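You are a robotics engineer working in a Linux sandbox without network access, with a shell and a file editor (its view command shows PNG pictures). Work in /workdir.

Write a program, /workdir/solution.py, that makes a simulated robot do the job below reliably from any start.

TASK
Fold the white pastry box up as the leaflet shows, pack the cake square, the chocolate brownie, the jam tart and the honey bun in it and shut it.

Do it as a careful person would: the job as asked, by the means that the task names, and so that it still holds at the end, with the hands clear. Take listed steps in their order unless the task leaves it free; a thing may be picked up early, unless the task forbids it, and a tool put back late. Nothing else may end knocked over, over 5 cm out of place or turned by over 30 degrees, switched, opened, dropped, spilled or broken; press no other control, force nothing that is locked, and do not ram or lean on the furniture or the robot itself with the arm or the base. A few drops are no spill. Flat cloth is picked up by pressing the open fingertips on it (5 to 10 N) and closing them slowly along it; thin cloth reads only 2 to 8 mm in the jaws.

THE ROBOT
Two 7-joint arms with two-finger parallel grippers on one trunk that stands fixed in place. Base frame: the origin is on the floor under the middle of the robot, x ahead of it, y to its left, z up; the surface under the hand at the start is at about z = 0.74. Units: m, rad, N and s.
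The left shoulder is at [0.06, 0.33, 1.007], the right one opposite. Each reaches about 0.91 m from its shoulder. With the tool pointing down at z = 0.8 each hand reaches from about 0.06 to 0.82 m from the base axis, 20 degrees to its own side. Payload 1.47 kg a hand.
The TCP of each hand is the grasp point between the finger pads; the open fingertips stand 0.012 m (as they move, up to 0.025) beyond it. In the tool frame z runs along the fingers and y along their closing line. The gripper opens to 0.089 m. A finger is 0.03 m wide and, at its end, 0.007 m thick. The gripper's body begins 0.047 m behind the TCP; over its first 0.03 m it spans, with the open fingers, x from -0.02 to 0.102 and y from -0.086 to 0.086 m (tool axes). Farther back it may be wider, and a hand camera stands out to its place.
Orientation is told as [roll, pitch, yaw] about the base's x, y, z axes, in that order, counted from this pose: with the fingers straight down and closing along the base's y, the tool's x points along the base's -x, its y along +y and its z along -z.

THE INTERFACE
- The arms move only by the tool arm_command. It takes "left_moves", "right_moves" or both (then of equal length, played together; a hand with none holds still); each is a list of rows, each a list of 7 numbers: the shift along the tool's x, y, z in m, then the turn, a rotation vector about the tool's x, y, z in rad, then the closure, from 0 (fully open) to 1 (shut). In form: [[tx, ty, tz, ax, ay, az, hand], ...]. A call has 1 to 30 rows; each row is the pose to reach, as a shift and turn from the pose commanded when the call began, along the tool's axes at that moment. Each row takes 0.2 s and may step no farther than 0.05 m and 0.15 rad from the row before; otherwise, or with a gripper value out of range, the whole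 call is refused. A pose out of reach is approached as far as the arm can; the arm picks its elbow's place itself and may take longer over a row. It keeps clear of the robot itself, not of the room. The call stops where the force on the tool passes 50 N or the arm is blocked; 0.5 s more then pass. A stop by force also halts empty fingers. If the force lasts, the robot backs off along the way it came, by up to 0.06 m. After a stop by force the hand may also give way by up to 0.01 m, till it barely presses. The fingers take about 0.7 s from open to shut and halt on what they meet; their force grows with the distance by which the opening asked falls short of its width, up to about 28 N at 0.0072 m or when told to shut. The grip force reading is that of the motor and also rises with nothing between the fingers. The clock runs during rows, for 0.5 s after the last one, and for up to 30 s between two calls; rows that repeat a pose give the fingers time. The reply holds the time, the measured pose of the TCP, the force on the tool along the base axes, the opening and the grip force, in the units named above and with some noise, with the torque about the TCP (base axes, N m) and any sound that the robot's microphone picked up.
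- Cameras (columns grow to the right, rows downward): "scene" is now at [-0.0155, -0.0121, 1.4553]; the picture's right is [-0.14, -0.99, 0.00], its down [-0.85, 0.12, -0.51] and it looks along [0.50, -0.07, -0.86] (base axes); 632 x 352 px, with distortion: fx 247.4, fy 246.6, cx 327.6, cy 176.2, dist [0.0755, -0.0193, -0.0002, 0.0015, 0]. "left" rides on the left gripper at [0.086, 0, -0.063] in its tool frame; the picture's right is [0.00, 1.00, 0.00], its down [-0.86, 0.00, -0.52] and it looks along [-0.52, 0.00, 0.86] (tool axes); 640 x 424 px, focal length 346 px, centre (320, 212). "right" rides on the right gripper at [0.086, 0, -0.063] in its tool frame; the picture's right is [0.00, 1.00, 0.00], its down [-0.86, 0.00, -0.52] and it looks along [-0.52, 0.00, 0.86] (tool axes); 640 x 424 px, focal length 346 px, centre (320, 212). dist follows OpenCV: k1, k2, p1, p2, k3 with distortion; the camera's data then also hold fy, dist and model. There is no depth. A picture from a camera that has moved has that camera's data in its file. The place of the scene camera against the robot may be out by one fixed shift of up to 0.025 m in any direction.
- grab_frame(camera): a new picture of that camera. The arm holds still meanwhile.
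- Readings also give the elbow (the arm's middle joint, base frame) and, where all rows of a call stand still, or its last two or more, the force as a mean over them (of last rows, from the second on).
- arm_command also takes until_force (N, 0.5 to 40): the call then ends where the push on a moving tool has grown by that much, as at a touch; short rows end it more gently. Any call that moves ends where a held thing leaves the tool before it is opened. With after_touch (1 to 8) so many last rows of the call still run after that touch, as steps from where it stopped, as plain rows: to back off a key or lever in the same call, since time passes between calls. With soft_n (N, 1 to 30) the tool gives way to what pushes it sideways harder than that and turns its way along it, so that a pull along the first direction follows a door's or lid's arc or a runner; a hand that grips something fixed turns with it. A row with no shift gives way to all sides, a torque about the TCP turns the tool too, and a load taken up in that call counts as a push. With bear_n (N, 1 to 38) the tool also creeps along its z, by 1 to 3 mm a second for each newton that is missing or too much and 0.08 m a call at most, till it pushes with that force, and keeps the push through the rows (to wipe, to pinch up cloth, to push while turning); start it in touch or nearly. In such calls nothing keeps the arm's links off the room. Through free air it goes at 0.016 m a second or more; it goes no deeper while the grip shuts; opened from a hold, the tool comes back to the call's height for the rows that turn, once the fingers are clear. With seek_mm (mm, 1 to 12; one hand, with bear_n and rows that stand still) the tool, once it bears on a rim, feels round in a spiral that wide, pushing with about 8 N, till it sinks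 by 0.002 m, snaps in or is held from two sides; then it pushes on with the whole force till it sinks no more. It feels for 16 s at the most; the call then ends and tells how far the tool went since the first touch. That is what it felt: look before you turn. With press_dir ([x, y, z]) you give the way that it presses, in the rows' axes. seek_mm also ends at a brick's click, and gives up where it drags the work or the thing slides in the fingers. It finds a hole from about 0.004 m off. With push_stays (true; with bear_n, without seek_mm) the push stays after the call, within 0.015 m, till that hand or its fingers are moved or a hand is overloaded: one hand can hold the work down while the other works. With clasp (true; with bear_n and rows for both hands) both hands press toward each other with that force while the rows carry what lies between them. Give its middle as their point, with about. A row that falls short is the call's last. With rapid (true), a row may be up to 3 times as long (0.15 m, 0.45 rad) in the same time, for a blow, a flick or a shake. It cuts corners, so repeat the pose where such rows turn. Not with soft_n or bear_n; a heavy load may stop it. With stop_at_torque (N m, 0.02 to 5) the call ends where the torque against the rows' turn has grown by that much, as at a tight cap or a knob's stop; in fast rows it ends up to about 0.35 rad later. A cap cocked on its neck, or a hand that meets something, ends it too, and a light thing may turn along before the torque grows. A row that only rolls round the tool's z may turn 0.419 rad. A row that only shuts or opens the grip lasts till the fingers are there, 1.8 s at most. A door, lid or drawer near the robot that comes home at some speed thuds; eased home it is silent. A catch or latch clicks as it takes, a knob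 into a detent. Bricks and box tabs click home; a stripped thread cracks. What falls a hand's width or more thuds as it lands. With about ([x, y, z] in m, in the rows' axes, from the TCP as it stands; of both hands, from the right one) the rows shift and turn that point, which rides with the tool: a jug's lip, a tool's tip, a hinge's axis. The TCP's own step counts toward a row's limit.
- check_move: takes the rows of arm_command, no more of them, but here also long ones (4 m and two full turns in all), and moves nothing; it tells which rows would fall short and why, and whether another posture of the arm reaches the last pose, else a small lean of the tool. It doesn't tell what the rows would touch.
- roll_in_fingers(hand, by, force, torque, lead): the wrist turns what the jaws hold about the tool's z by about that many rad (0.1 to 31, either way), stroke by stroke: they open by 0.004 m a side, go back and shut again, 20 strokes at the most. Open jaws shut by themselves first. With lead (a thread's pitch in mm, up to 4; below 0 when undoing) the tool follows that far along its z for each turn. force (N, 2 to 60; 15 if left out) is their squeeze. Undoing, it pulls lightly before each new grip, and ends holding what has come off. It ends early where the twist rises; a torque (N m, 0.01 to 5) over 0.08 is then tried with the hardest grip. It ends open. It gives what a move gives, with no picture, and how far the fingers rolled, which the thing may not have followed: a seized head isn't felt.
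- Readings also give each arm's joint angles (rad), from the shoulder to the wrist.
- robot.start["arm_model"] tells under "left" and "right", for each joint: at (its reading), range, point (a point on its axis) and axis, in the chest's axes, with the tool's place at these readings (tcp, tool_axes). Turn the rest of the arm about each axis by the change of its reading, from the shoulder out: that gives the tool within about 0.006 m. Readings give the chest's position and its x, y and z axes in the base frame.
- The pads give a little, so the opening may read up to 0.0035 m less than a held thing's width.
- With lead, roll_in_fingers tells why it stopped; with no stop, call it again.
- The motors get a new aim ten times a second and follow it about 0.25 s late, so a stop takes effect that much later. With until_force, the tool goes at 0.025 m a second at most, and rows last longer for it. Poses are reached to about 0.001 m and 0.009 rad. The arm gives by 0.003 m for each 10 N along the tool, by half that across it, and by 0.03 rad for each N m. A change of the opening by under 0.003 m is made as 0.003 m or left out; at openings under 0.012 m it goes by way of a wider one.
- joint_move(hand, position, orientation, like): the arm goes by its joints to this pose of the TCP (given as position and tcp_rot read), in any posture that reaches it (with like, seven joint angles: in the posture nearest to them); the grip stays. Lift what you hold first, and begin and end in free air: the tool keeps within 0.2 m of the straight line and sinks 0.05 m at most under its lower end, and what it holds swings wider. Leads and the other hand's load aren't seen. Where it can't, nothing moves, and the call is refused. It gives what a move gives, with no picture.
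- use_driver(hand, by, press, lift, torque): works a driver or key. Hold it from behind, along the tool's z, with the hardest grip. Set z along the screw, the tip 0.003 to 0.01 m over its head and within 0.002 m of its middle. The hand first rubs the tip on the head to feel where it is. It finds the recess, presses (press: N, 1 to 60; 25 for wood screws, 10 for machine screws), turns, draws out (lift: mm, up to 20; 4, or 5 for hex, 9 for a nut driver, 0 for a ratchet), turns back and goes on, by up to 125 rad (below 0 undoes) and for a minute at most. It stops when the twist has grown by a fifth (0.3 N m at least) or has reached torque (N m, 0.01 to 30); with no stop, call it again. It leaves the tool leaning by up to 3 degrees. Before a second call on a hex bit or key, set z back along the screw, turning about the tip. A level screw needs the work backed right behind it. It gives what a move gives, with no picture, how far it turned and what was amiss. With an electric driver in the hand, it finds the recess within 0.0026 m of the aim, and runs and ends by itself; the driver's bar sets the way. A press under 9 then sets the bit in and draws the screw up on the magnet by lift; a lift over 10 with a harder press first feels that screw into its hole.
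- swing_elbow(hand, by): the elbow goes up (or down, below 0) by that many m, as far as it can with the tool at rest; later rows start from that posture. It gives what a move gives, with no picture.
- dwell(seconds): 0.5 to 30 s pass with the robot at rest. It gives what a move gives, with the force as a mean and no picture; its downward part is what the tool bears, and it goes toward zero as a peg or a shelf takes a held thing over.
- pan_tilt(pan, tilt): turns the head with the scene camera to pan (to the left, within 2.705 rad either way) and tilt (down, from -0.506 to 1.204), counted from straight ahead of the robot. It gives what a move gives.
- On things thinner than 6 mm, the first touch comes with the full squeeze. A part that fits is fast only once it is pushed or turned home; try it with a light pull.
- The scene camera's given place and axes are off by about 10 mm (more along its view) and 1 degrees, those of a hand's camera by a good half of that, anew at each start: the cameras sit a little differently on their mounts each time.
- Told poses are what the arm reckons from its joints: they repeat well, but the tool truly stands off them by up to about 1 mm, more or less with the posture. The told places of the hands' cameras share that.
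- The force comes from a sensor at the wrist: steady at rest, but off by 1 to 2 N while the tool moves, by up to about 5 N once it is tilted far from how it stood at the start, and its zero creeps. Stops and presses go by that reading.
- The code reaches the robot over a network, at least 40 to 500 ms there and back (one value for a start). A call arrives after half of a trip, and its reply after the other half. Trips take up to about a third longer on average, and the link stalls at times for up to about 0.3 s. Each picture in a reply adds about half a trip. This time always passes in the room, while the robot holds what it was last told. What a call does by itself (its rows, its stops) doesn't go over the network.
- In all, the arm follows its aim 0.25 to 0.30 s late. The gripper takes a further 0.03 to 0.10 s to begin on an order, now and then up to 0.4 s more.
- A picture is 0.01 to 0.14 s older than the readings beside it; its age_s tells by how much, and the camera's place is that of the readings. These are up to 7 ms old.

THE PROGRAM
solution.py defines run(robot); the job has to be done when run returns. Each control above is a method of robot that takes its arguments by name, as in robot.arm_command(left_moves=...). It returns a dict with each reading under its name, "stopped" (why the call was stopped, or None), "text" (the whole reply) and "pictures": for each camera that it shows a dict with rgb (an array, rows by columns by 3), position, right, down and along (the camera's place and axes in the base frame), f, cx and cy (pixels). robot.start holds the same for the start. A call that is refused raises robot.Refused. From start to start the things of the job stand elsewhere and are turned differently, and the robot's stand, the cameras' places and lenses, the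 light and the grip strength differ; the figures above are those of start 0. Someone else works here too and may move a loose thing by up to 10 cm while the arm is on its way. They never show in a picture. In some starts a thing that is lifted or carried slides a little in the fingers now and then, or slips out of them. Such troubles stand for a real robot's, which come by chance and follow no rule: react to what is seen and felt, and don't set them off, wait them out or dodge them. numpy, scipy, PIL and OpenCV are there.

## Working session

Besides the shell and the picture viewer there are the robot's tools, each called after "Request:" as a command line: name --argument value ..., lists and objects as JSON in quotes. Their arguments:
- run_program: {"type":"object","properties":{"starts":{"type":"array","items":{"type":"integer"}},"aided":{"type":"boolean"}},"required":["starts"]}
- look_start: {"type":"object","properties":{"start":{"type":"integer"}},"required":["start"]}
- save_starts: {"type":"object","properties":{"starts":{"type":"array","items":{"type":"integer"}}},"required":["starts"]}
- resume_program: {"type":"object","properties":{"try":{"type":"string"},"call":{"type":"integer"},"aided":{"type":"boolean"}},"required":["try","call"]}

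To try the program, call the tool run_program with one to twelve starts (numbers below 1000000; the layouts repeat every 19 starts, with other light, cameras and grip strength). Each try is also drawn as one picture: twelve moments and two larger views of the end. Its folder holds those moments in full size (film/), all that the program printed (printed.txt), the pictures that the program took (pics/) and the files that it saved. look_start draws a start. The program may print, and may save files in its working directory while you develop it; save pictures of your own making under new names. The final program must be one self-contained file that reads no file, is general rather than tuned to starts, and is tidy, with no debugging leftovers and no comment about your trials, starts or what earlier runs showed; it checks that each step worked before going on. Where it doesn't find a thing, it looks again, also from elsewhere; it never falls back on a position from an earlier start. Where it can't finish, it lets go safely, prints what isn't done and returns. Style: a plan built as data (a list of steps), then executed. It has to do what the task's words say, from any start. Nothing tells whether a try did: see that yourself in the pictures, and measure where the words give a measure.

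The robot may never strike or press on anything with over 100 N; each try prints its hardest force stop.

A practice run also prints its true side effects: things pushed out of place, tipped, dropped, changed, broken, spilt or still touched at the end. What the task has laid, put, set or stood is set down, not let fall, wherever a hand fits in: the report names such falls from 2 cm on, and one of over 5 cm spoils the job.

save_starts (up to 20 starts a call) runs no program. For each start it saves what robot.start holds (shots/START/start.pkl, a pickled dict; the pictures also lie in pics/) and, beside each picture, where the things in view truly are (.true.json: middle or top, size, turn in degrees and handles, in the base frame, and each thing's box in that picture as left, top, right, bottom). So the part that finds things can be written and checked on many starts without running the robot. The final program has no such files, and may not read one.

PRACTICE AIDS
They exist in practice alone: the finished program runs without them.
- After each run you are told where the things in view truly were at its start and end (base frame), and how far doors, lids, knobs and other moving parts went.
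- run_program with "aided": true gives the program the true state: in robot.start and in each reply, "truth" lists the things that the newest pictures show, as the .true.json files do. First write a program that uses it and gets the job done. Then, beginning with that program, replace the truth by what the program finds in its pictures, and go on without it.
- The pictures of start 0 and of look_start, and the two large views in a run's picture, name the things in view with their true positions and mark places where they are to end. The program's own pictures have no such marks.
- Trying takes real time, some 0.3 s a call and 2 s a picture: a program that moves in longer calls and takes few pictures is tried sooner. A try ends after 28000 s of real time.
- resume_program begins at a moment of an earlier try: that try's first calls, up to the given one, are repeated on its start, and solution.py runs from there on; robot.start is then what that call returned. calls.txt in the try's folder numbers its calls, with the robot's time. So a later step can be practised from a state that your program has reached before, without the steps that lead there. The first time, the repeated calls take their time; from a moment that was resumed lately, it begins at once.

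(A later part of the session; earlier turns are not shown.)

```bash
cd /workdir && ls && wc -l src/*.py && cat src/c_job.py
```

```text
__pycache__
dev.py
ed.py
f2.py
f3.py
f4.py
geom.py
lay.py
lf
lg
lib.py
main.py
mk
mont
old
pics
pset.py
ptest.py
rect.py
runs
shots
sim.py
solution.py
src
start0
t1.py
t10.py
t11.py
t12.py
t13.py
t14.py
t15.py
t16.py
t2.py
t3.py
t4.py
t5.py
t6.py
t7.py
t8.py
t9.py
v
vt.py
  257 src/a_core.py
  120 src/b2_things.py
  291 src/b_vision.py
  724 src/c_job.py
   73 src/d_plan.py
   35 src/dev.py
   64 src/dev2.py
   23 src/x_collect.py
   20 src/x_drag.py
   14 src/x_exp.py
   21 src/x_squeeze.py
 1642 total

# ------------------------------------------------------------------------ what the robot knows

def slanted(hand, lean=0, out=X, slant=25):
    """Fingers down and closing along X, camera on top; the body slants to the hand's own side and leans toward `out`."""
    own = OWN_SIDE[hand] * Y
    return axes(-cos(slant) * (cos(lean) * UP + sin(lean) * out) - sin(slant) * own, -own)


def crosswise(lean=0, camera=X):
    """Fingers down and closing along Y; the body leans toward the front wall's side."""
    return axes(-cos(lean) * UP - sin(lean) * Y, camera)


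def viewpoint(frame, p, R, distance):
    """The pose from which a hand's camera looks at p."""
    eye = np.array([86, 0, -63]) + distance * np.array([-0.5185, 0, 0.855])
    return Pose(frame.at(p - R @ eye), frame.R @ R, OPEN)


class Job:
    """The robot, and all that it has seen so far."""

    def __init__(self, robot):
        self.robot, self.arms = robot, Arms(robot)
        self.state = {panel.name: 0.0 for panel in PANELS[1:]}
        self.edge = self.leaflet = None
        self.places = {}

    @property
    def box(self):
        return Frame(self.state["x"], self.state["y"], self.state["yaw"])

    def outlines(self, but=None):
        return [self.places[pastry.name].at(pastry.corners) for pastry in PASTRIES if pastry is not but]

    def tray_place(self, x, y):
        """A place for the tray at x, and as near to y as the pastries on the table allow."""
        lane = abs(x - self.box.x) / 2 + 95
        in_the_way = [outline for outline in self.outlines() if np.abs(outline[:, 0] - (x + self.box.x) / 2).min() < lane]
        return Frame(x, min([y] + [outline[:, 1].min() - 140 for outline in in_the_way]), 0)

    def view(self, camera):
        picture = self.robot.grab_frame(camera=camera)["pictures"][camera]
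        return View(camera, picture, [self.arms.pose(hand) for hand in HANDS])

    def look_down(self, shift=(0, 0), higher=0):
        """Pictures from above: the left hand's of the tray, the right hand's of its back and the lid."""
        over = Frame(max(self.box.x + shift[0], 330), self.box.y + shift[1], 0)
        lid_top = max(0, 212 * sin(self.state["back wall"]))
        self.arms.travel(left=viewpoint(over, (0, 70, 0), slanted("left"), 300 + higher),
                         right=viewpoint(over, (10, -140, 0), slanted("right"), 300 + higher + min(lid_top, 110)))
        for hand in HANDS:
            self.arms.unwind(hand)
        return [self.view(hand) for hand in HANDS]

    def measure(self, folds=()):
        """Finds the box and all its folds anew; those named may have fallen far short of their angles."""
        for shift, higher in (((0, 0), 0), ((30, 30), 50), ((-20, -30), 90)):
            if self.fit(self.look_down(shift, higher), folds):
                return
        raise Failed("the box is not to be made out")

    def fit(self, views, folds):
        leeway = {panel.name: 8 if panel.name in folds else 3 for panel in PANELS[1:]}
        leeway.update(x=6, y=6, yaw=3)
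        best = (0, None)
        for spread, yaw_spread, pitch in ((16, 4, 4), (126, 27, 9)):
            state = search_place(views[0], self.state, (spread, spread), yaw_spread, pitch)
            state = refine(views, state, {name: leeway[name] for name in ("x", "y", "yaw")}, (8, 4))
            for _ in range(2 if folds else 1):
                for name in folds:
                    state = search_fold(views, state, name, np.arange(-4, self.state[name] + 22, 4.0))
                state = refine(views, state, leeway)
            found, expected = support(views, state)
            best = max(best, (found / max(expected, 100), state), key=lambda b: b[0])
            if best[0] > 0.7:
                break
        if best[0] > 0.5:
            self.state = best[1]
        return best[0] > 0.5


# ------------------------------------------------------------------------------ getting ready

def find_blank(job):
    """Finds the blank roughly, with the head's camera."""
    job.state.update(x=420.0, y=-150.0, yaw=0.0)
    for attempt in range(3):
        view = job.view("scene")
        state = search_place(view, job.state, (190, 260), 45, 10)
        state = refine([view], state, {"x": 20, "y": 20, "yaw": 5, ("scene", "along"): 25}, (4, 3, 2))
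        found, expected = support([view], state)
        if found > 0.5 * max(expected, 200):
            job.state = state
            return
        job.arms.travel(left=Pose((400, 300, 330), upright(0), OPEN), right=Pose((330, -480, 400), upright(0), OPEN))
        job.robot.pan_tilt(pan=-0.35 * attempt, tilt=1.0)
    raise Failed("no blank is in sight")


def survey(job):
    """Looks at the blank from three sides, which tells how the hands' cameras sit, and at the table round it."""
    find_blank(job)
    over, views = Frame(np.clip(job.box.x - 30, 340, 440), job.box.y, 0), []
    for yaw in (270, 180, 90):
        job.arms.travel(**{hand: viewpoint(over, (0, y, 0), slanted(hand) if yaw == 90 else upright(OWN_SIDE[hand] * yaw), 330)
                           for hand, y in (("left", 60), ("right", -170))})
        views += [job.view(hand) for hand in HANDS]
    leeway = {(hand, part): 0.7 if i < 3 else 6 for hand in HANDS for i, part in enumerate(MOUNT)}
    state = search_place(views[-2], job.state, (126, 126), 18, 9)
    state = refine(views, state, {"x": 10, "y": 10, "yaw": 3, **leeway}, (18, 14, 10, 7, 5, 3, 3, 2))
    if min(found / max(expected, 50) for found, expected in (support([view], state) for view in views)) < 0.55:
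        raise Failed("the pictures of the blank do not agree")
    job.state, box = state, Frame(state["x"], state["y"], 0)
    job.edge, seen = find_wood_edge(views, state, np.arange(170, box.x - 60), box.y + np.arange(-420, 340, 8), True)
    if seen < 25:
        raise Failed("the table's front edge is not in sight")
    leaflet, seen = find_wood_edge(views[4:], state, box.x + np.arange(110, 330), box.y + np.arange(-200, 100, 8), False)
    job.leaflet = leaflet if seen > 60 else Frame(job.edge.x + 300, box.y, 0)


def list_pastries(job, wanted=PASTRIES):
    """Looks over the table beside the box until these pastries are found."""
    missing = list(wanted)
    for x, y, distance in ((170, 300, 400), (120, 420, 400), (300, 380, 400), (280, 200, 400), (120, 180, 340), (150, 20, 400),
                           (240, 280, 320), (100, 330, 320)):
        job.arms.travel(left=viewpoint(ROOM, (job.edge.x + x, job.box.y + y, 0), slanted("left"), distance))
        view = job.view("left")
        for pastry in list(missing):
            place = find_pastry(view, job.state, pastry, np.arange(job.edge.x + 10, 720, 2), np.arange(-450, 480, 2))
            if place:
                job.places[pastry.name] = place
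                missing.remove(pastry)
        if not missing:
            return
    raise Failed("not in sight: " + ", ".join(pastry.name for pastry in missing))


OVERHANG = 15


def way_to(start, goal, t):
    """The blank's place on its way; it moves sideways first, which takes it away from the pastries."""
    sideways = 1 - (1 - t) ** 3 if goal.y < start.y else t
    return Frame(start.x + t * (goal.x - start.x), start.y + sideways * (goal.y - start.y),
                 start.yaw + t * (goal.yaw - start.yaw))


def folding_place(job):
    """At the table's edge, and as far to the right as it takes to keep the flaps off the pastries."""
    def room(frame, margin):
        return min(apart(frame.at(part), outline) for outline in job.outlines()
                   for part in (block(384, 160), block(284 + 2 * margin, 262 + 2 * margin)))

    def merit(y):
        goal = Frame(*job.edge.at((131 - OVERHANG, y - job.edge.y, 0))[:2], job.edge.yaw)
        on_the_way = min(room(way_to(job.box, goal, t), 0) for t in np.linspace(0.2, 1, 9))
        return min(room(goal, 15), on_the_way + 5, 16) - 0.01 * abs(y - liked), goal

    liked = np.clip(job.box.y, -220, -60)
    return max(map(merit, np.arange(liked, max(liked - 150, -295), -5)), key=lambda m: m[0])[1]


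def drag_to_edge(job):
    """Slides the blank under two fingertips till its near side stands out over the table's edge."""
    goal, arms, spots, lead = folding_place(job), job.arms, np.array([(35, 60, 0), (35, -220, 0)]), 1.35

    def tips(*stops):
        return {hand: [frame.tip(spot + z * UP, slanted(hand, slant=3)) for frame, z in stops] for hand, spot in zip(HANDS, spots)}

    job.measure()
    for _ in range(6):
        start = job.box
        off = goal.local(start.origin)
        if abs(off[0]) < 3.2 and abs(off[1]) < 10 and abs(start.yaw - goal.yaw) < 1.8:
            return
        beyond = Frame(*(start.origin + lead * (goal.origin - start.origin))[:2], start.yaw + lead * (goal.yaw - start.yaw))
        frames = [way_to(start, beyond, t) for t in np.linspace(0, 1, 6)]
        arms.travel(**{hand: path[0] for hand, path in tips((start, 100)).items()})
        arms.move(**tips((start, 30), (start, 12), (start, 7)))
        arms.move(step=20, options={"bear_n": 6}, **tips(*((frame, 7) for frame in [start] * 5 + frames + [beyond] * 2)))
        arms.move(**tips((beyond, 20), (beyond, 100)))
        job.state.update(x=goal.x, y=goal.y, yaw=goal.yaw)
        job.measure()
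        asked, made = (frame.at(spots) - start.at(spots) for frame in (beyond, job.box))
        lead = 1 / np.clip((asked * made).sum() / (asked * asked).sum(), 0.33, 0.8)
    raise Failed("the blank does not come to the table's edge")


# ----------------------------------------------------------------------------- sides and ears

FRONT_HINGE = np.array([0, 86.6, CARD / 2])
BACK_HINGE = np.array([0, -86.5, CARD / 2])
END = {"far": X, "near": -X}
STEEP = axes(-cos(3) * UP + sin(3) * Y, -Y)


def hold_down(job, hand, xy, R, force=20):
    """Pins the card to the table with shut fingertips, till the hand is moved again."""
    job.arms.travel(**{hand: job.box.tip((*xy, 100), R, low=True)})
    job.arms.move(**{hand: [job.box.tip((*xy, z), R, low=True) for z in (20, 6)]})
    job.arms.bear(hand, force)


def stand_by(job, hand):
    job.arms.travel(**{hand: job.box.tip((30, 260, 170) if hand == "left" else (60, -230, 200), slanted(hand))})


def check_pinch(job, hand, what):
    if not 1.2 < job.arms.gap(hand) < 16:
        raise Failed(what + " is not between the fingers")


def raise_near_side(job):
    """Lifts the overhanging edge against the pinned far side, which creases that one, then bends the near side over."""
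    box, arms = job.box, job.arms

    def under(angle, bite, lean=12, gap=80, depth=9):
        R = slanted("left", lean, -X)
        edge = np.array([81.5, 30, 0]) + (212.5 - bite) * (sin(angle) * UP - cos(angle) * X)
        return box.tip(edge + depth * (sin(lean) * X - cos(lean) * UP), R, gap, pad=-X)

    def pinch(angle, lean, r=24, gap=3, ask=0):
        hinge = np.array([83.5, 30, CARD / 2]) + 163 * (sin(angle) * UP - cos(angle) * X)
        return job.box.tip(hinge + r * (cos(lean) * UP - sin(lean) * X), slanted("left", lean, -X), gap, ask)

    arms.travel(left=under(0, -6).raised(100))
    hold_down(job, "right", (106, -25), slanted("right", 14))
    arms.move(left=[under(0, -6).raised(20), under(0, -6), under(0, -6), under(0, 0), under(0, 4), under(0, 5), under(8, 6),
                    under(16, 7, gap=70), under(25, 8, gap=60), under(35, 8, gap=50), under(45, 8, 15, 40),
                    under(55, 7, 18, 30, 12), under(63, 5, 22, 24, 20)])
    arms.move(left=[pinch(63, 24, gap=12, ask=12)] + [pinch(63, 24)] * 3)
    check_pinch(job, "left", "the near side")
    pin = arms.aim["right"]
    arms.move(left=[pinch(*a) for a in ((50, 20), (38, 15), (25, 10), (12, 5), (0, 0), (0, -10))],
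              right=[pin.raised(z) for z in (1, 6, 24, 66, 106)] + [pin.shifted(box.R @ (-16, -165, 136))])
    arms.take_up("right")
    arms.move(left=[pinch(0, -48)] * 8)
    clear_of_right_arm = np.interp(box.y, (-280, -230), (348, 320))
    job.state["x"] += max(0, min(clear_of_right_arm - box.x, -job.leaflet.local(box.origin)[0] - 190))
    arms.move(left=[pinch(0, 10)] * 2 + [pinch(0, 10, r, gap, gap) for r, gap in ((24, 30), (24, 40), (24, 40), (100, 40))])


def raise_far_side(job):
    """Hooks the side's raised edge and sweeps it well past upright, as it springs back by half."""
    box, arms = job.box, job.arms
    first = np.clip(job.state["far side"], 16, 24)
    depth, slope = 49.5 * sin(first) - 8, np.interp(job.leaflet.local(box.origin)[0], (-215, -182), (30, 18))

    def outside(angle, r):
        return (81.5, -25, CARD / 2) + r * (cos(angle) * X + sin(angle) * UP) + CARD / 2 * (sin(angle) * X - cos(angle) * UP)

    def hook(angle, bite, lean=slope, gap=50):
        R = slanted("right", lean)
        return box.tip(outside(angle, 49.5 - bite) - depth * (sin(lean) * X + cos(lean) * UP), R, gap, pad=X)

    def face(angle, gap=28):
        return box.tip(outside(angle, 41.5), slanted("right"), gap, pad=X, low=True)

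    lift = [hook(first, 4), hook(38, 4, gap=45), hook(52, 4, slope - 4, 40), hook(66, 4, 11, 35), hook(80, 4, 5, 30)]
    over = [face(angle) for angle in np.linspace(100, 152, 5)]
    ready = box.tip((138, -25, 9), slanted("right", slope - 10), 56, pad=X)
    arms.travel(right=ready.raised(80))
    hold_down(job, "left", (-48, 50), slanted("left"))
    arms.move(step=20, right=[ready.raised(20), ready, ready, hook(first, -4)] + lift + over + over[-1:] * 8)
    arms.move(step=20, right=over[::-1] + [face(75, 35), face(75, 35).raised(70)])
    arms.ease_off("left")


def fold_ear(job, end, way, hand):
    """Pushes an ear round with shut fingers, then squeezes it flat on its side so that it stays square."""
    box, arms, R, sx, z = job.box, job.arms, slanted(hand), END[end][0], 25
    shaft = (50 - z) / -R[2, 2]
    outline = np.array([R @ (15 * a, b * half, -back) for a in (-1, 1) for b in (-1, 1)
                        for back, half in ((0, 4), (shaft, 11))])[:, :2]
    lead = -(outline[:, 1] * way).min()

    def push(angle, off=0):
        along, normal = np.array([-sx * sin(angle), way * cos(angle)]), np.array([sx * cos(angle), way * sin(angle)])
        depth = outline @ normal
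        touch = np.average(outline, axis=0, weights=np.exp((depth.min() - depth) / 2))
        p = np.array([85 * sx, 83.2 * way]) + (38 - touch @ along) * along + (CARD / 2 + off - depth.min()) * normal
        return box.tip((*p, z), R)

    def astride(x, beyond, gap, ask=None):
        return box.tip((sx * x, way * (83.2 + beyond + lead), z), R, gap, ask)
< truncated lines 345-484 >
...   [rock(0, 79), rock(-6, 79), rock(-6, 79)],
                     [rock(0, 80), rock(8, 80), rock(8, 80)],
                     [rock(0, 81), rock(-6, 81), rock(0, 81), rock(6, 81), rock(0, 81, 14), rock(0, 81, 14)],
                     [rock(0, 76, 15, 26)] * 3,
                     [rock(0, 83, 11, 20, 10)] + [rock(0, 83, 11, 0, 10)] * 3,
                     [rock(-8, 83, 11, 0, 10)] * 2,
                     [rock(lean, 83, 11, 0, 10) for lean in (0, 4, -8, -8)]):
            arms.move(step=20, left=path)
        if arms.clicks >= clicks + 2:
            break
    arms.move(step=30, left=[rock(0, 83, 11, 26, 10)] * 3 + [rock(0, 83, 75, 26, 10)] + [rock(0, 82, 75, 0, 10)] * 3
              + [rock(0, 82, 60, 0, 10)])
    arms.bear("left", 25, rows=8, stays=False)
    arms.ease_off("left", 80)
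    arms.move(step=4, right=arms.aim["right"].raised(20))
    arms.ease_off("right", 80)
    if arms.clicks >= clicks + 2:
        job.state.update({"wall top": 89.0, "inner wall": 90.0})


# ------------------------------------------------------------------------------------ the lid

FRONT_FOOT = np.array([0, 88.0, 0])
LID_HINGE = np.array([0, -86.5, 50.7])
TILT = 35


def wall_grip(box, z, gap=9, ask=0):
    return box.tip((0, 83.3, z), crosswise(), gap, ask)


def lid_x(job, y):
    """For the lid's work the box stands out from the arms' feet, but short of the leaflet."""
    foot = job.leaflet.at(np.outer([y - 260 - job.leaflet.y, y - job.leaflet.y], Y))
    return np.clip(foot[:, 0].min() - 140, 345, 420)


def crease_lid(job):
    """Holds the tray tipped forward, so that the lid stands up, and folds the wings and the flap between the jaws."""
    box, arms, rest = job.box, job.arms, job.state["back wall"] + 8
    place = job.tray_place(lid_x(job, box.y), max(box.y, -160))

    def held(tilt, higher=1):
        return place.swung(wall_grip(place, 17), FRONT_FOOT, X, -tilt).raised(higher)

    def lid_axes(tilt, wall):
        along, inside = spoke(180 - tilt - wall), spoke(90 - tilt - wall)
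        return FRONT_FOOT + turn(X, -tilt) @ (BACK_HINGE - FRONT_FOOT) + 49.2 * along, along, inside

    def fold_wing(end):
        def wing(angle, r=27, out=122, slant=20, gap=3, ask=0):
            hinge, along, inside = lid_axes(TILT, rest)
            way = cos(angle) * END[end] + sin(angle) * inside
            R = axes(-cos(slant) * along - sin(slant) * way, way)
            return place.tip(hinge + 76.7 * END[end] + r * way + out * along, R, gap, ask)

        first = max(0, job.state[end + " wing"])
        arms.travel(right=wing(first, 35, 228, 5, 80, 80))
        arms.move(right=[wing(first, 40, 180, 20, 80, 80)] + [wing(first, gap=gap, ask=gap) for gap in (80, 50, 20)]
                  + [wing(first)] * 3)
        check_pinch(job, "right", "the " + end + " wing")
        arms.move(right=[wing(angle) for angle in (15, 30, 45, 60, 75, 90, 105, 122, 122, 122) if angle > first])
        arms.move(right=[wing(angle) for angle in (95, 75, 64)] + [wing(64, gap=30, ask=30)] * 3
                  + [wing(64, 45, 180, 20, 30, 30), wing(64, 45, 228, 10, 30, 30)])

    def fold_flap():
        def flap(tilt, wall, angle, r=14, gap=3, ask=0):
            hinge, along, inside = lid_axes(tilt, wall)
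            way = cos(angle) * along + sin(angle) * inside
            return place.tip(hinge + 162.8 * along + r * way, axes(-way, -X), gap, ask)

        first, shares = np.clip(job.state["flap"], 0, 45), np.linspace(0, 1, 7)[1:]
        arms.travel(right=flap(TILT, rest, first, 65, 88, 88))
        arms.move(right=[flap(TILT, rest, first, 14, gap, gap) for gap in (88, 50, 20)] + [flap(TILT, rest, first)] * 3)
        check_pinch(job, "right", "the flap")
        arms.move(left=[held(TILT * (1 - t), 0.5) for t in shares],
                  right=[flap(TILT * (1 - t), rest + (15 - rest) * t, first + (70 - first) * t) for t in shares])
        arms.take_up("left")
        arms.move(right=[flap(0, 15, angle) for angle in (90, 110, 125, 125, 125)])
        arms.move(right=[flap(0, 20, 95), flap(0, 27, 70)]
                  + [flap(0, 27, 66, r, gap, gap) for r, gap in ((14, 30), (14, 40), (14, 40), (90, 40))])

    arms.travel(left=wall_grip(box, 90, 40, 40), right=box.tip((60, -200, 330), axes(-UP, -Y)))
    arms.move(left=[wall_grip(box, 17, 40, 40), wall_grip(box, 17, 20, 20)] + [wall_grip(box, 17)] * 3)
    check_pinch(job, "left", "the front wall")
    job.state.update(x=place.x, y=place.y, yaw=place.yaw)
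    arms.move(left=[held(tilt) for tilt in (0, 12, 24, TILT, TILT)])
    try:
        arms.bear("left", 12, rows=6)
        for end in END:
            if job.state[end + " wing"] < 45:
                fold_wing(end)
        if job.state["flap"] < 48:
            fold_flap()
    finally:
        arms.let_go("right")
        arms.move(left=[held(0, 0.5)] + [wall_grip(place, 17, 30, 30)] * 3 + [wall_grip(place, 110, 30, 30)])
        arms.take_up("left")


def square_wings(job):
    """Pins the lid on the table and presses each wing flat on it, after which the wing stands square."""
    box, arms, wall = job.box, job.arms, job.state["back wall"]

    def on_lid(angle, off=0):
        return box.tip(BACK_HINGE + 72 * spoke(180 - angle) + off * spoke(90 - angle) + CARD / 2 * UP, crosswise(25), low=True)

    def at_wing(end, angle, off=0, higher=0):
        out = 76.7 + 30 * cos(angle) + 8 * sin(angle) + off
        return box.tip(out * END[end] - 255 * Y + (CARD / 2 * (1 - cos(angle)) + 30 * sin(angle) + higher) * UP,
                       slanted("right", -8 if off >= 20 else 0, END[end]), low=True)

    pinning = [on_lid(wall + 8, 10)] + [on_lid(angle) for angle in np.linspace(wall + 3, 2, 4)]
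    arms.travel(left=pinning[0].raised(60), right=box.tip((70, -280, 190), slanted("right")))
    arms.move(left=pinning)
    arms.bear("left", 20)
    for end in END:
        first = job.state[end + " wing"] - 3
        arms.travel(right=at_wing(end, first, 20).raised(70))
        arms.move(step=20, right=[at_wing(end, first, 20), at_wing(end, first)]
                  + [at_wing(end, angle) for angle in (80, 100, 120, 135, 150, 162, 172) if angle > first]
                  + [at_wing(end, 172, higher=-4)] * 4)
        arms.move(step=20, right=[at_wing(end, angle) for angle in (160, 140, 120, 100, 85)]
                  + [at_wing(end, 80, 15), at_wing(end, 80, 15).raised(70)])
    arms.move(right=box.tip((0, -280, 220), slanted("right")))
    arms.move(left=pinning[::-1] + [pinning[0].raised(70)])
    arms.take_up("left")


def slide_to_middle(job):
    """Draws the packed box to where both hands have room for the lid."""
    box, arms, place = job.box, job.arms, Frame(max(lid_x(job, 0), 370), 0, 0)
    arms.travel(left=wall_grip(box, 100, 24, 24))
    arms.move(left=[wall_grip(box, 33, 24, 24)] + [wall_grip(box, 33)] * 3)
    check_pinch(job, "left", "the front wall")
    job.state.update(x=place.x, y=place.y, yaw=place.yaw)
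    arms.move(step=30, left=[wall_grip(place, 33.5)] * 3)
    arms.move(left=[wall_grip(place, 33, 24, 24)] * 3 + [wall_grip(place, 100, 24, 24)])


def shut_lid(job):
    """The right hand lifts the lid and cradles its hinge between open fingers; the left tucks the flap in."""
    box, arms = job.box, job.arms

    def front(y, z, lean=55):
        return box.tip((0, y, z), crosswise(lean))

    def under_lid(angle, lean, off=0):
        p = BACK_HINGE + 212 * spoke(180 - angle) - 25 * spoke(90 + lean) - (18 + off) * spoke(lean)
        return box.tip(p, crosswise(-lean, -X))

    def on_lid(angle, r, lean, gap):
        return box.tip(BACK_HINGE + r * spoke(180 - angle) + 5 * spoke(270 - angle), crosswise(-lean, -X), gap, pad=Y)

    def cradle(off, z, lean):
        return box.tip((0, -88 - off, z), crosswise(-lean, -X), 85, pad=-Y)

    def lid_at(slope, lean):
        rise = (85 * cos(lean) - CARD / 2) * sin(slope) / cos(slope) + CARD / 2 / cos(slope)
        return cradle(0, LID_HINGE[2] + rise - 85 * sin(lean), lean)

    wall = job.state["back wall"]
    arms.travel(left=front(105, 130), right=under_lid(wall - 6, 25, 25).raised(110))
    arms.move(left=[front(105, 38), front(92, 38), front(92, 38)])
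    arms.move(step=25, right=[under_lid(wall - 6, 25, 25), under_lid(wall, 25), under_lid(40, 30), under_lid(55, 38), under_lid(70, 45),
                              on_lid(82, 185, 52, 20), on_lid(89, 165, 58, 50)] + [cradle(43, 42, 62)] * 2)
    arms.move(step=15, right=[cradle(20, 42, 62)] + [cradle(0, 42, 62)] * 2)
    arms.move(step=15, right=[cradle(0, 36, 55), cradle(0, 30, 48)] + [lid_at(28, 41)] * 2)
    arms.move(left=[front(120, 45), front(125, 84)])
    arms.move(right=[lid_at(19, 33)] * 3)
    arms.move(step=10, left=[front(100, 84), front(85, 83), front(75, 82), front(71, 82), front(71, 82)])
    arms.move(step=6, left=[front(73, 74), front(75, 64), front(75, 64)], right=[lid_at(15, 30)] + [lid_at(10, 27)] * 2)
    arms.move(step=20, left=[front(105, 68), front(115, 125)])
    arms.move(step=6, right=[lid_at(5, 24)] + [lid_at(1, 22)] * 2)
    arms.move(step=20, left=[front(62, z, 25) for z in (115, 70, 60, 55, 52, 52, 52)])
    arms.move(left=arms.aim["left"].raised(90), right=arms.aim["right"].shifted(box.R @ (0, -30, 100)))
    job.state["flap"] = 86.0


# ------------------------------------------------------------------------------------ packing

GRIP_HEIGHT = 8
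WALLS = [block(172, 3) + s * 81.5 * X for s in (-1, 1)] + [block(10, 166) + 82.5 * Y, block(6, 166) - 84.5 * Y]


def in_tray(job, place):
    return np.abs(job.box.local(place.origin)).max() < 70


def finger_room(job, pastry, place, opening):
    """The least room that a pastry and the open fingers have at this place and heading."""
    own, tips, knuckles = (place.at(shape) for shape in (pastry.corners, block(opening + 22, 30), block(opening + 46, 30)))
    return min([apart(shape, other) for shape in (own, tips) for other in job.outlines(but=pastry)]
               + [apart(shape, job.box.at(wall)) for shape in (own, knuckles) for wall in WALLS])


def best_grip(job, pastry, opening):
    """The heading with room for the fingers; far out, the hand's broad side keeps off the leaflets."""
    place = job.places[pastry.name]
    least = np.degrees(np.arctan2(place.y - 330, place.x - 60)) + 8
    step, liked = 90 if pastry.period else 15, np.interp(place.x, (450, 550), (70, 20))
    grips = [Frame(place.x, place.y, yaw) for yaw in np.arange(least + (place.yaw - least) % step, 125, step)]
    return max(grips, key=lambda grip: min(finger_room(job, pastry, grip, opening), 6) - 0.03 * abs(grip.yaw - liked))


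def free_spot(job, pastry, spot, opening):
    """The planned spot (X, Y, heading) or, if something lies there, the free one next to it."""
    def place(x, y, yaw):
        return Frame(*job.box.at((x, y, 0))[:2], job.box.yaw + yaw)

    def merit(other):
        return min(finger_room(job, pastry, place(*other), opening), 2) - 0.02 * np.linalg.norm(np.subtract(other, spot))

    if merit(spot) > -1:
        return place(*spot)
    steps = range(-55, 56, 5)
    return place(*max(((x, y, yaw) for x in steps for y in steps for yaw in (-45, 0, 45, 90)), key=merit))


def over(place, z, gap):
    return ROOM.tip((place.x, place.y, z), upright(place.yaw), gap)


def hover(job, pastry, opening, z):
    """Looks at a pastry from above its grip and tells whether it lies where it was last seen."""
    known, span = job.places[pastry.name], np.arange(-130, 131, 2)
    job.arms.travel(left=over(best_grip(job, pastry, opening), z, opening),
                    right=job.box.tip((-20, -300, 260), slanted("right")))
    xs = known.x + span
    place = find_pastry(job.view("left"), job.state, pastry, xs[xs > job.edge.x], known.y + span)
    if place and np.linalg.norm(place.origin - known.origin) < 10:
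        job.places[pastry.name] = place
        return True
    job.arms.ease_off("left", 100 - z)
    if place:
        job.places[pastry.name] = place
    else:
        list_pastries(job, [pastry])
    return False


def held_offset(job, pastry):
    """Where the pastry sits in the left hand, against the point between the fingertips."""
    tip = job.arms.pose("left").tip
    place, share = fit_pastry(job.view("left"), job.state, pastry, Frame(*tip[:2], 0), tip[2] - GRIP_HEIGHT, 0.3)
    if share > 0.65:
        return (place.origin - tip) * (1, 1, 0)
    if job.arms.grip("left") > 0.7:
        return np.zeros(3)
    raise Failed("the " + pastry.name + " is not in the hand")


def look_into_tray(job):
    """Tells the names of the pastries that lie in the tray, and notes their places."""
    job.arms.travel(left=viewpoint(job.box, (0, 25, 0), slanted("left"), 330))
    view, span = job.view("left"), np.arange(-100, 101, 2)
    job.fit([view], ())
    found = {pastry.name: find_pastry(view, job.state, pastry, job.box.x + span, job.box.y + span, CARD) for pastry in PASTRIES}
    found = {name: place for name, place in found.items() if place and in_tray(job, place)}
    job.places.update(found)
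    return set(found)


def carry(job, pastry, grip, goal, gap):
    """Takes a pastry low over the table, rising only to pass the tray's wall, and sets it down."""
    arms, way = job.arms, []
    for t in np.linspace(0, 1, 9):
        place = Frame(*(grip.origin + t * (goal.origin - grip.origin))[:2], grip.yaw + t * (goal.yaw - grip.yaw))
        way.append(over(place, np.interp(apart(place.origin[None], job.box.at(block(176, 166))), (70, 120), (72, 40)), gap))
    arms.move(left=way[0], on_slip=lambda: held_offset(job, pastry))
    held_offset(job, pastry)
    arms.move(step=45, left=way[1:], on_slip=lambda: held_offset(job, pastry))
    off = held_offset(job, pastry)
    if np.linalg.norm(off) > 5:
        goal = Frame(*(goal.origin - off)[:2], goal.yaw)
    down = over(goal, GRIP_HEIGHT + CARD + 1.5, gap)
    arms.move(left=[over(goal, 60, gap), down, down])
    arms.move(left=[down.opened(gap + 10)] * 3 + [down.opened(gap + 10).raised(85)])
    job.places[pastry.name] = goal


def pack(job, pastry, spot):
    """Takes a pastry with a light grip and sets it down on its spot in the tray."""
    arms, opening = job.arms, pastry.grips[0] + 16
    for _ in range(5):
        if in_tray(job, job.places[pastry.name]):
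            if pastry.name in look_into_tray(job):
                return
            list_pastries(job, [pastry])
        elif hover(job, pastry, opening, 90) and hover(job, pastry, opening, 38):
            grip = best_grip(job, pastry, opening)
            arms.move(left=[over(grip, GRIP_HEIGHT, opening)] + [over(grip, GRIP_HEIGHT, opening - 6)] * 2)
            for gap in pastry.grips:
                arms.move(left=[over(grip, GRIP_HEIGHT, gap)] * 3)
                if arms.grip("left") > 0.7:
                    break
            carry(job, pastry, grip, free_spot(job, pastry, spot, gap + 10), gap)
    raise Failed("the " + pastry.name + " is not seen in the tray")
```

```bash
cd /workdir && cat src/a_core.py src/d_plan.py
```

```text
"""Folds the pastry box, packs the four pastries into it and shuts it.

Lengths are in mm, with z counted from the table top; angles are in degrees. In the box's own
frame X points away from the robot and Y from the lid toward the front wall.
"""
import re
from collections import namedtuple
from contextlib import suppress

import cv2
import numpy as np
from scipy.ndimage import rank_filter, uniform_filter1d
from scipy.spatial.transform import Rotation

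X, Y, UP = np.eye(3)
TABLE = 740.0 * UP
HANDS = ("left", "right")
OWN_SIDE = {"left": 1, "right": -1}
OPEN = 88.9
DOWN = np.diag([-1.0, 1.0, -1.0])
EASY_POSTURE = {"left": [0.4, 0.0, 0.4, 2.2, 0.4, 0.7, -1.1], "right": [0.5, -0.6, -0.6, 2.4, -0.1, 1.2, -1.5]}


class Failed(Exception):
    """A step did not have its effect."""


# ---------------------------------------------------------------------------------- geometry

def sin(deg):
    return np.sin(np.radians(deg))


def cos(deg):
    return np.cos(np.radians(deg))


def unit(v):
    return v / np.linalg.norm(v, axis=-1, keepdims=True)


def turn(axis, deg):
    return cv2.Rodrigues(np.radians(deg) * np.asarray(axis, float))[0]


def turn_between(a, b):
    return Rotation.from_matrix(a.T @ b).as_rotvec()


def axes(along, camera):
    """The tool's axes, from the way its fingers point and the side that its camera is on."""
    z = unit(along)
    x = unit(camera - (camera @ z) * z)
    return np.column_stack([x, np.cross(z, x), z])


def upright(yaw):
    return turn(UP, yaw) @ DOWN


COMPASS = np.array([(cos(a), sin(a), 0) for a in range(0, 360, 10)]).T


def apart(a, b):
    """How far two convex point sets are apart, seen from above; below 0 if they overlap."""
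    return ((a @ COMPASS).min(axis=0) - (b @ COMPASS).max(axis=0)).max()


def block(width, depth, height=0):
    """The corners of a block that is `width` along y and `depth` along x."""
    return np.array([(x * depth / 2, y * width / 2, z) for x in (-1, 1) for y in (-1, 1) for z in (0, height)])


def tip_reach(gap):
    """How far the fingertips stand beyond the TCP at this opening."""
    return np.sqrt(55.0 ** 2 - (35.5 - (OPEN - gap) / 2) ** 2) - 29.8


class Pose:
    """The TCP's place, the tool's axes and the opening asked of the jaws."""

    def __init__(self, p, R, gap):
        self.p, self.R, self.gap = np.array(p, float), R, gap

    @property
    def tip(self):
        return self.p + tip_reach(self.gap) * self.R[:, 2]

    def opened(self, gap):
        return Pose(self.p, self.R, gap)

    def shifted(self, by):
        return Pose(self.p + by, self.R, self.gap)

    def raised(self, by):
        return self.shifted(by * UP)

    def toward(self, other, t):
        R = self.R @ Rotation.from_rotvec(t * turn_between(self.R, other.R)).as_matrix()
        return Pose(self.p + t * (other.p - self.p), R, self.gap + t * (other.gap - self.gap))


class Frame:
    """A place and a heading on the table."""

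    def __init__(self, x, y, yaw):
        self.x, self.y, self.yaw = x, y, yaw
        self.origin, self.R = np.array([x, y, 0.0]), turn(UP, yaw)

    def at(self, p):
        return self.origin + np.asarray(p, float) @ self.R.T

    def local(self, p):
        return (p - self.origin) @ self.R

    def tip(self, p, R, gap=0, ask=None, pad=None, low=False):
        """The pose that brings the fingertips to p when they stand `gap` apart.

        With `pad` it is the tip of the finger on that side, with `low` the tips' lower corner.
        """
        point = np.array([0, 0, tip_reach(gap)])
        if pad is not None:
            point[1] = np.sign(R[:, 1] @ pad) * gap / 2
        if low:
            point[0] = -15 * np.clip(10 * R[2, 0], -1, 1)
        return Pose(self.at(p - R @ point), self.R @ R, gap if ask is None else ask)

    def swung(self, pose, pivot, axis, deg):
        R, centre = turn(self.R @ axis, deg), self.at(pivot)
        return Pose(centre + R @ (pose.p - centre), R @ pose.R, pose.gap)


ROOM = Frame(0, 0, 0)


# -------------------------------------------------------------------------------------- arms

class Arms:
    """Moves the hands through lists of poses and keeps the newest readings."""

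    def __init__(self, robot):
        self.robot, self.reply = robot, robot.start
        self.aim = {hand: self.pose(hand) for hand in HANDS}
        self.clicks = 0

    def pose(self, hand):
        R = Rotation.from_euler("xyz", self.reply[hand + "_tcp_rot"]).as_matrix() @ DOWN
        return Pose(1000 * np.array(self.reply[hand + "_position"]) - TABLE, R, self.gap(hand))

    def gap(self, hand):
        return 1000 * self.reply[hand + "_finger_gap"]

    def grip(self, hand):
        return self.reply[hand + "_gripper_force"]

    def take_up(self, hand):
        """Counts the next rows from where the hand truly is."""
        pose = self.pose(hand)
        self.aim[hand] = Pose(pose.p, pose.R, self.aim[hand].gap)

    def rows(self, paths, step, twist):
        """Cuts the paths, which run in step with each other, into rows of a legal length."""
        rows = {hand: [] for hand in paths}
        at = self.aim
        for i in range(max(map(len, paths.values()))):
            to = {hand: path[min(i, len(path) - 1)] for hand, path in paths.items()}
            size = max(max(np.linalg.norm(to[hand].p - at[hand].p) / step,
                           np.linalg.norm(turn_between(at[hand].R, to[hand].R)) / twist) for hand in paths)
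            count = max(1, int(np.ceil(size - 1e-6)))
            for hand in paths:
                rows[hand] += [at[hand].toward(to[hand], (k + 1) / count) for k in range(count)]
            at = to
        return rows

    def move(self, step=35, twist=0.12, options=None, on_slip=None, **paths):
        """Goes through the poses. A call also ends where a grip slackens; `on_slip` may then object to going on."""
        rows = self.rows({h: p if isinstance(p, list) else [p] for h, p in paths.items()}, step, twist)
        while any(rows.values()):
            batch = {hand: poses[:30] for hand, poses in rows.items()}
            done = self.send(batch, options or {})
            if self.reply["stopped"] and "held thing left" not in self.reply["text"]:
                raise Failed("the arm was stopped: " + str(self.reply["stopped"]))
            if "out of reach" in self.reply["text"]:
                raise Failed("a pose was out of reach")
            rows = {hand: poses[done:] for hand, poses in rows.items()}
            if self.reply["stopped"]:
                rows = self.rows(rows, step, twist)
                if on_slip:
                    on_slip()

    def send(self, batch, options):
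        """Plays one call's rows and tells how many of them are done."""
        moves = {}
        for hand, poses in batch.items():
            aim = self.aim[hand]
            moves[hand + "_moves"] = [[*map(float, aim.R.T @ (q.p - aim.p) / 1000),
                                       *map(float, turn_between(aim.R, q.R)),
                                       float(np.clip(1 - q.gap / OPEN, 0, 1))] for q in poses]
        self.reply = self.robot.arm_command(**moves, **options)
        self.clicks += self.reply["text"].count("click")
        stop = re.search(r"stopped in row (\d+)", self.reply["text"])
        for hand, poses in batch.items():
            done = int(stop.group(1)) - 1 if stop else len(poses)
            self.aim[hand] = poses[min(done, len(poses) - 1)]
            if self.reply["stopped"] or options or "out of reach" in self.reply["text"]:
                self.take_up(hand)
        return done

    def travel(self, **goals):
        """Goes through free air, turning each wrist the way round that its range allows."""
        ways = {hand: self.wrist_way(hand, goal) for hand, goal in goals.items()}
        if max(map(len, ways.values())) > 1:
            ways = {hand: way if len(way) > 1 else [self.aim[hand].toward(way[0], t) for t in (1 / 3, 2 / 3, 1)]
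                    for hand, way in ways.items()}
        self.move(step=45, twist=0.145, **ways)

    def wrist_way(self, hand, goal):
        def wrist(R):
            yaw = np.degrees(np.arctan2(-R[1, 0] - R[0, 1], R[1, 1] - R[0, 0]))
            return (OWN_SIDE[hand] * yaw + 45) % 360 - 45

        aim = self.aim[hand]
        first, last = wrist(aim.R), wrist(goal.R)
        first += 360 * round((np.degrees(self.reply[hand + "_joint angles"][6]) + 180 - first) / 360)
        if abs(last - first) < 120:
            return [goal]
        return [Pose(aim.p + t * (goal.p - aim.p), upright(OWN_SIDE[hand] * (first + t * (last - first))),
                     aim.gap + t * (goal.gap - aim.gap)) for t in (1 / 3, 2 / 3)] + [goal]

    def unwind(self, hand):
        """Brings an arm whose shoulder has wound up back to its easy posture; the tool ends where it is."""
        if abs(self.reply[hand + "_joint angles"][0] - EASY_POSTURE[hand][0]) > 0.7:
            with suppress(self.robot.Refused):
                self.reply = self.robot.joint_move(hand=hand, position=list(self.reply[hand + "_position"]),
                                                   orientation=list(self.reply[hand + "_tcp_rot"]), like=EASY_POSTURE[hand])
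                self.take_up(hand)

    def bear(self, hand, force, rows=5, stays=True):
        """Presses straight down; with `stays` the push lasts while the other hand works."""
        aim = self.aim[hand]
        options = {"bear_n": force, "press_dir": [float(v) for v in aim.R.T @ -UP], "push_stays": stays}
        self.move(options=options, **{hand: [aim] * rows})

    def ease_off(self, hand, by=100):
        self.move(**{hand: self.aim[hand].raised(by)})
        self.take_up(hand)

    def let_go(self, hand):
        """Opens a hand a little and draws it back and up, clear of the box."""
        now = self.pose(hand)
        if now.tip[2] < 150 or self.grip(hand) > 5 and now.gap > 1:
            loose = now.opened(min(now.gap + 22, OPEN) if now.gap > 1 else 0)
            back = loose.shifted(25 * unit(UP - now.R[:, 2]))
            with suppress(Failed, self.robot.Refused):
                self.move(**{hand: [loose] * 3 + [back, back.raised(max(60, 150 - back.tip[2]))]})
            self.take_up(hand)



# ----------------------------------------------------------------------------------- the plan

# folds: for each fold that the step moves, the angle that it should rest at and the least that will do.
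# A fold that cameras can't make out has no angle given; the step itself then tells where it is.
# remedy: what is done before the step is tried again.
Step = namedtuple("Step", "name act args folds remedy", defaults=((), None, None))
SIDE, EAR = (73, 45), (92, 80)

PLAN = [
    Step("find the blank and the table's edge", survey),
    Step("find the pastries", list_pastries),
    Step("slide the blank to the table's edge", drag_to_edge),
    Step("raise the near side", raise_near_side, (), {"near side": (74, 62), "far side": (27, 14)}),
    Step("raise the far side", raise_far_side, (), {"far side": (77, 62)}),
    Step("fold the near back ear in", fold_near_back_ear, (), {"near side": SIDE, "near back ear": EAR}),
    Step("fold the far back ear in", fold_far_back_ear, (), {"far side": SIDE, "far back ear": EAR}),
    Step("fold the far front ear in", fold_front_ear, ("far",), {"far side": SIDE, "far front ear": EAR}),
    Step("fold the near front ear in", fold_front_ear, ("near",), {"near side": SIDE, "near front ear": EAR}),
    Step("crease the front wall", crease_front_wall, (), {"front wall": (18, 10)}),
    Step("raise the front wall", raise_front_wall, (), {"front wall": (46, 33), "wall top": (48, 25)}),
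    Step("roll the inner wall over the ears", roll_inner_wall, (),
         {"front wall": (89, 83), "inner wall": (None, 60), "far side": (90, 83), "near side": (90, 83)}),
    Step("raise the back wall", crease_back_wall, (), {"back wall": (30, 20)}, refold_back_ears),
    Step("fold the lid's wings and flap", crease_lid, (), {"far wing": (63, 45), "near wing": (63, 45), "flap": (64, 48)}),
    Step("square the wings", square_wings, (), {"back wall": (24, 12), "far wing": (92, 76), "near wing": (92, 76)}),
    Step("pack the chocolate brownie", pack, (BROWNIE, (-44, -24, 0))),
    Step("pack the honey bun", pack, (BUN, (-20, 42, 90))),
    Step("pack the jam tart", pack, (TART, (42, 20, 0))),
    Step("pack the cake square", pack, (CAKE, (25, -44, 90))),
    Step("slide the box to the middle", slide_to_middle, (), {}),
    Step("shut the lid", shut_lid, (), {"back wall": (88, 78), "lid": (92, 80), "back wall and lid": (None, 174)}),
]
TRIES = 4


def check_folds(job, folds):
    expected = {name: usual for name, (usual, _) in folds.items() if usual}
    job.state.update(expected)
    job.measure(expected)
    angles = {**job.state, "back wall and lid": job.state["back wall"] + job.state["lid"]}
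    return [name for name, (_, least) in folds.items() if angles[name] < least]


def carry_out(job, step):
    """Does a step and checks it; after a miss it lets go, looks and tries again."""
    for attempt in range(TRIES):
        trouble = None
        try:
            if attempt and step.remedy:
                step.remedy(job)
            step.act(job, *step.args)
        except (Failed, job.robot.Refused) as error:
            trouble = error
            for hand in HANDS:
                job.arms.let_go(hand)
        if step.folds is not None:
            short = check_folds(job, step.folds)
            trouble = short and (trouble or "not folded far enough: " + ", ".join(short))
        if not trouble:
            return
    raise Failed(trouble)


def run(robot):
    job = Job(robot)
    for i, step in enumerate(PLAN):
        try:
            carry_out(job, step)
        except (Failed, robot.Refused) as trouble:
            print(f"Could not {step.name}: {trouble}. Not done: " + "; ".join(rest.name for rest in PLAN[i:]))
            return
```

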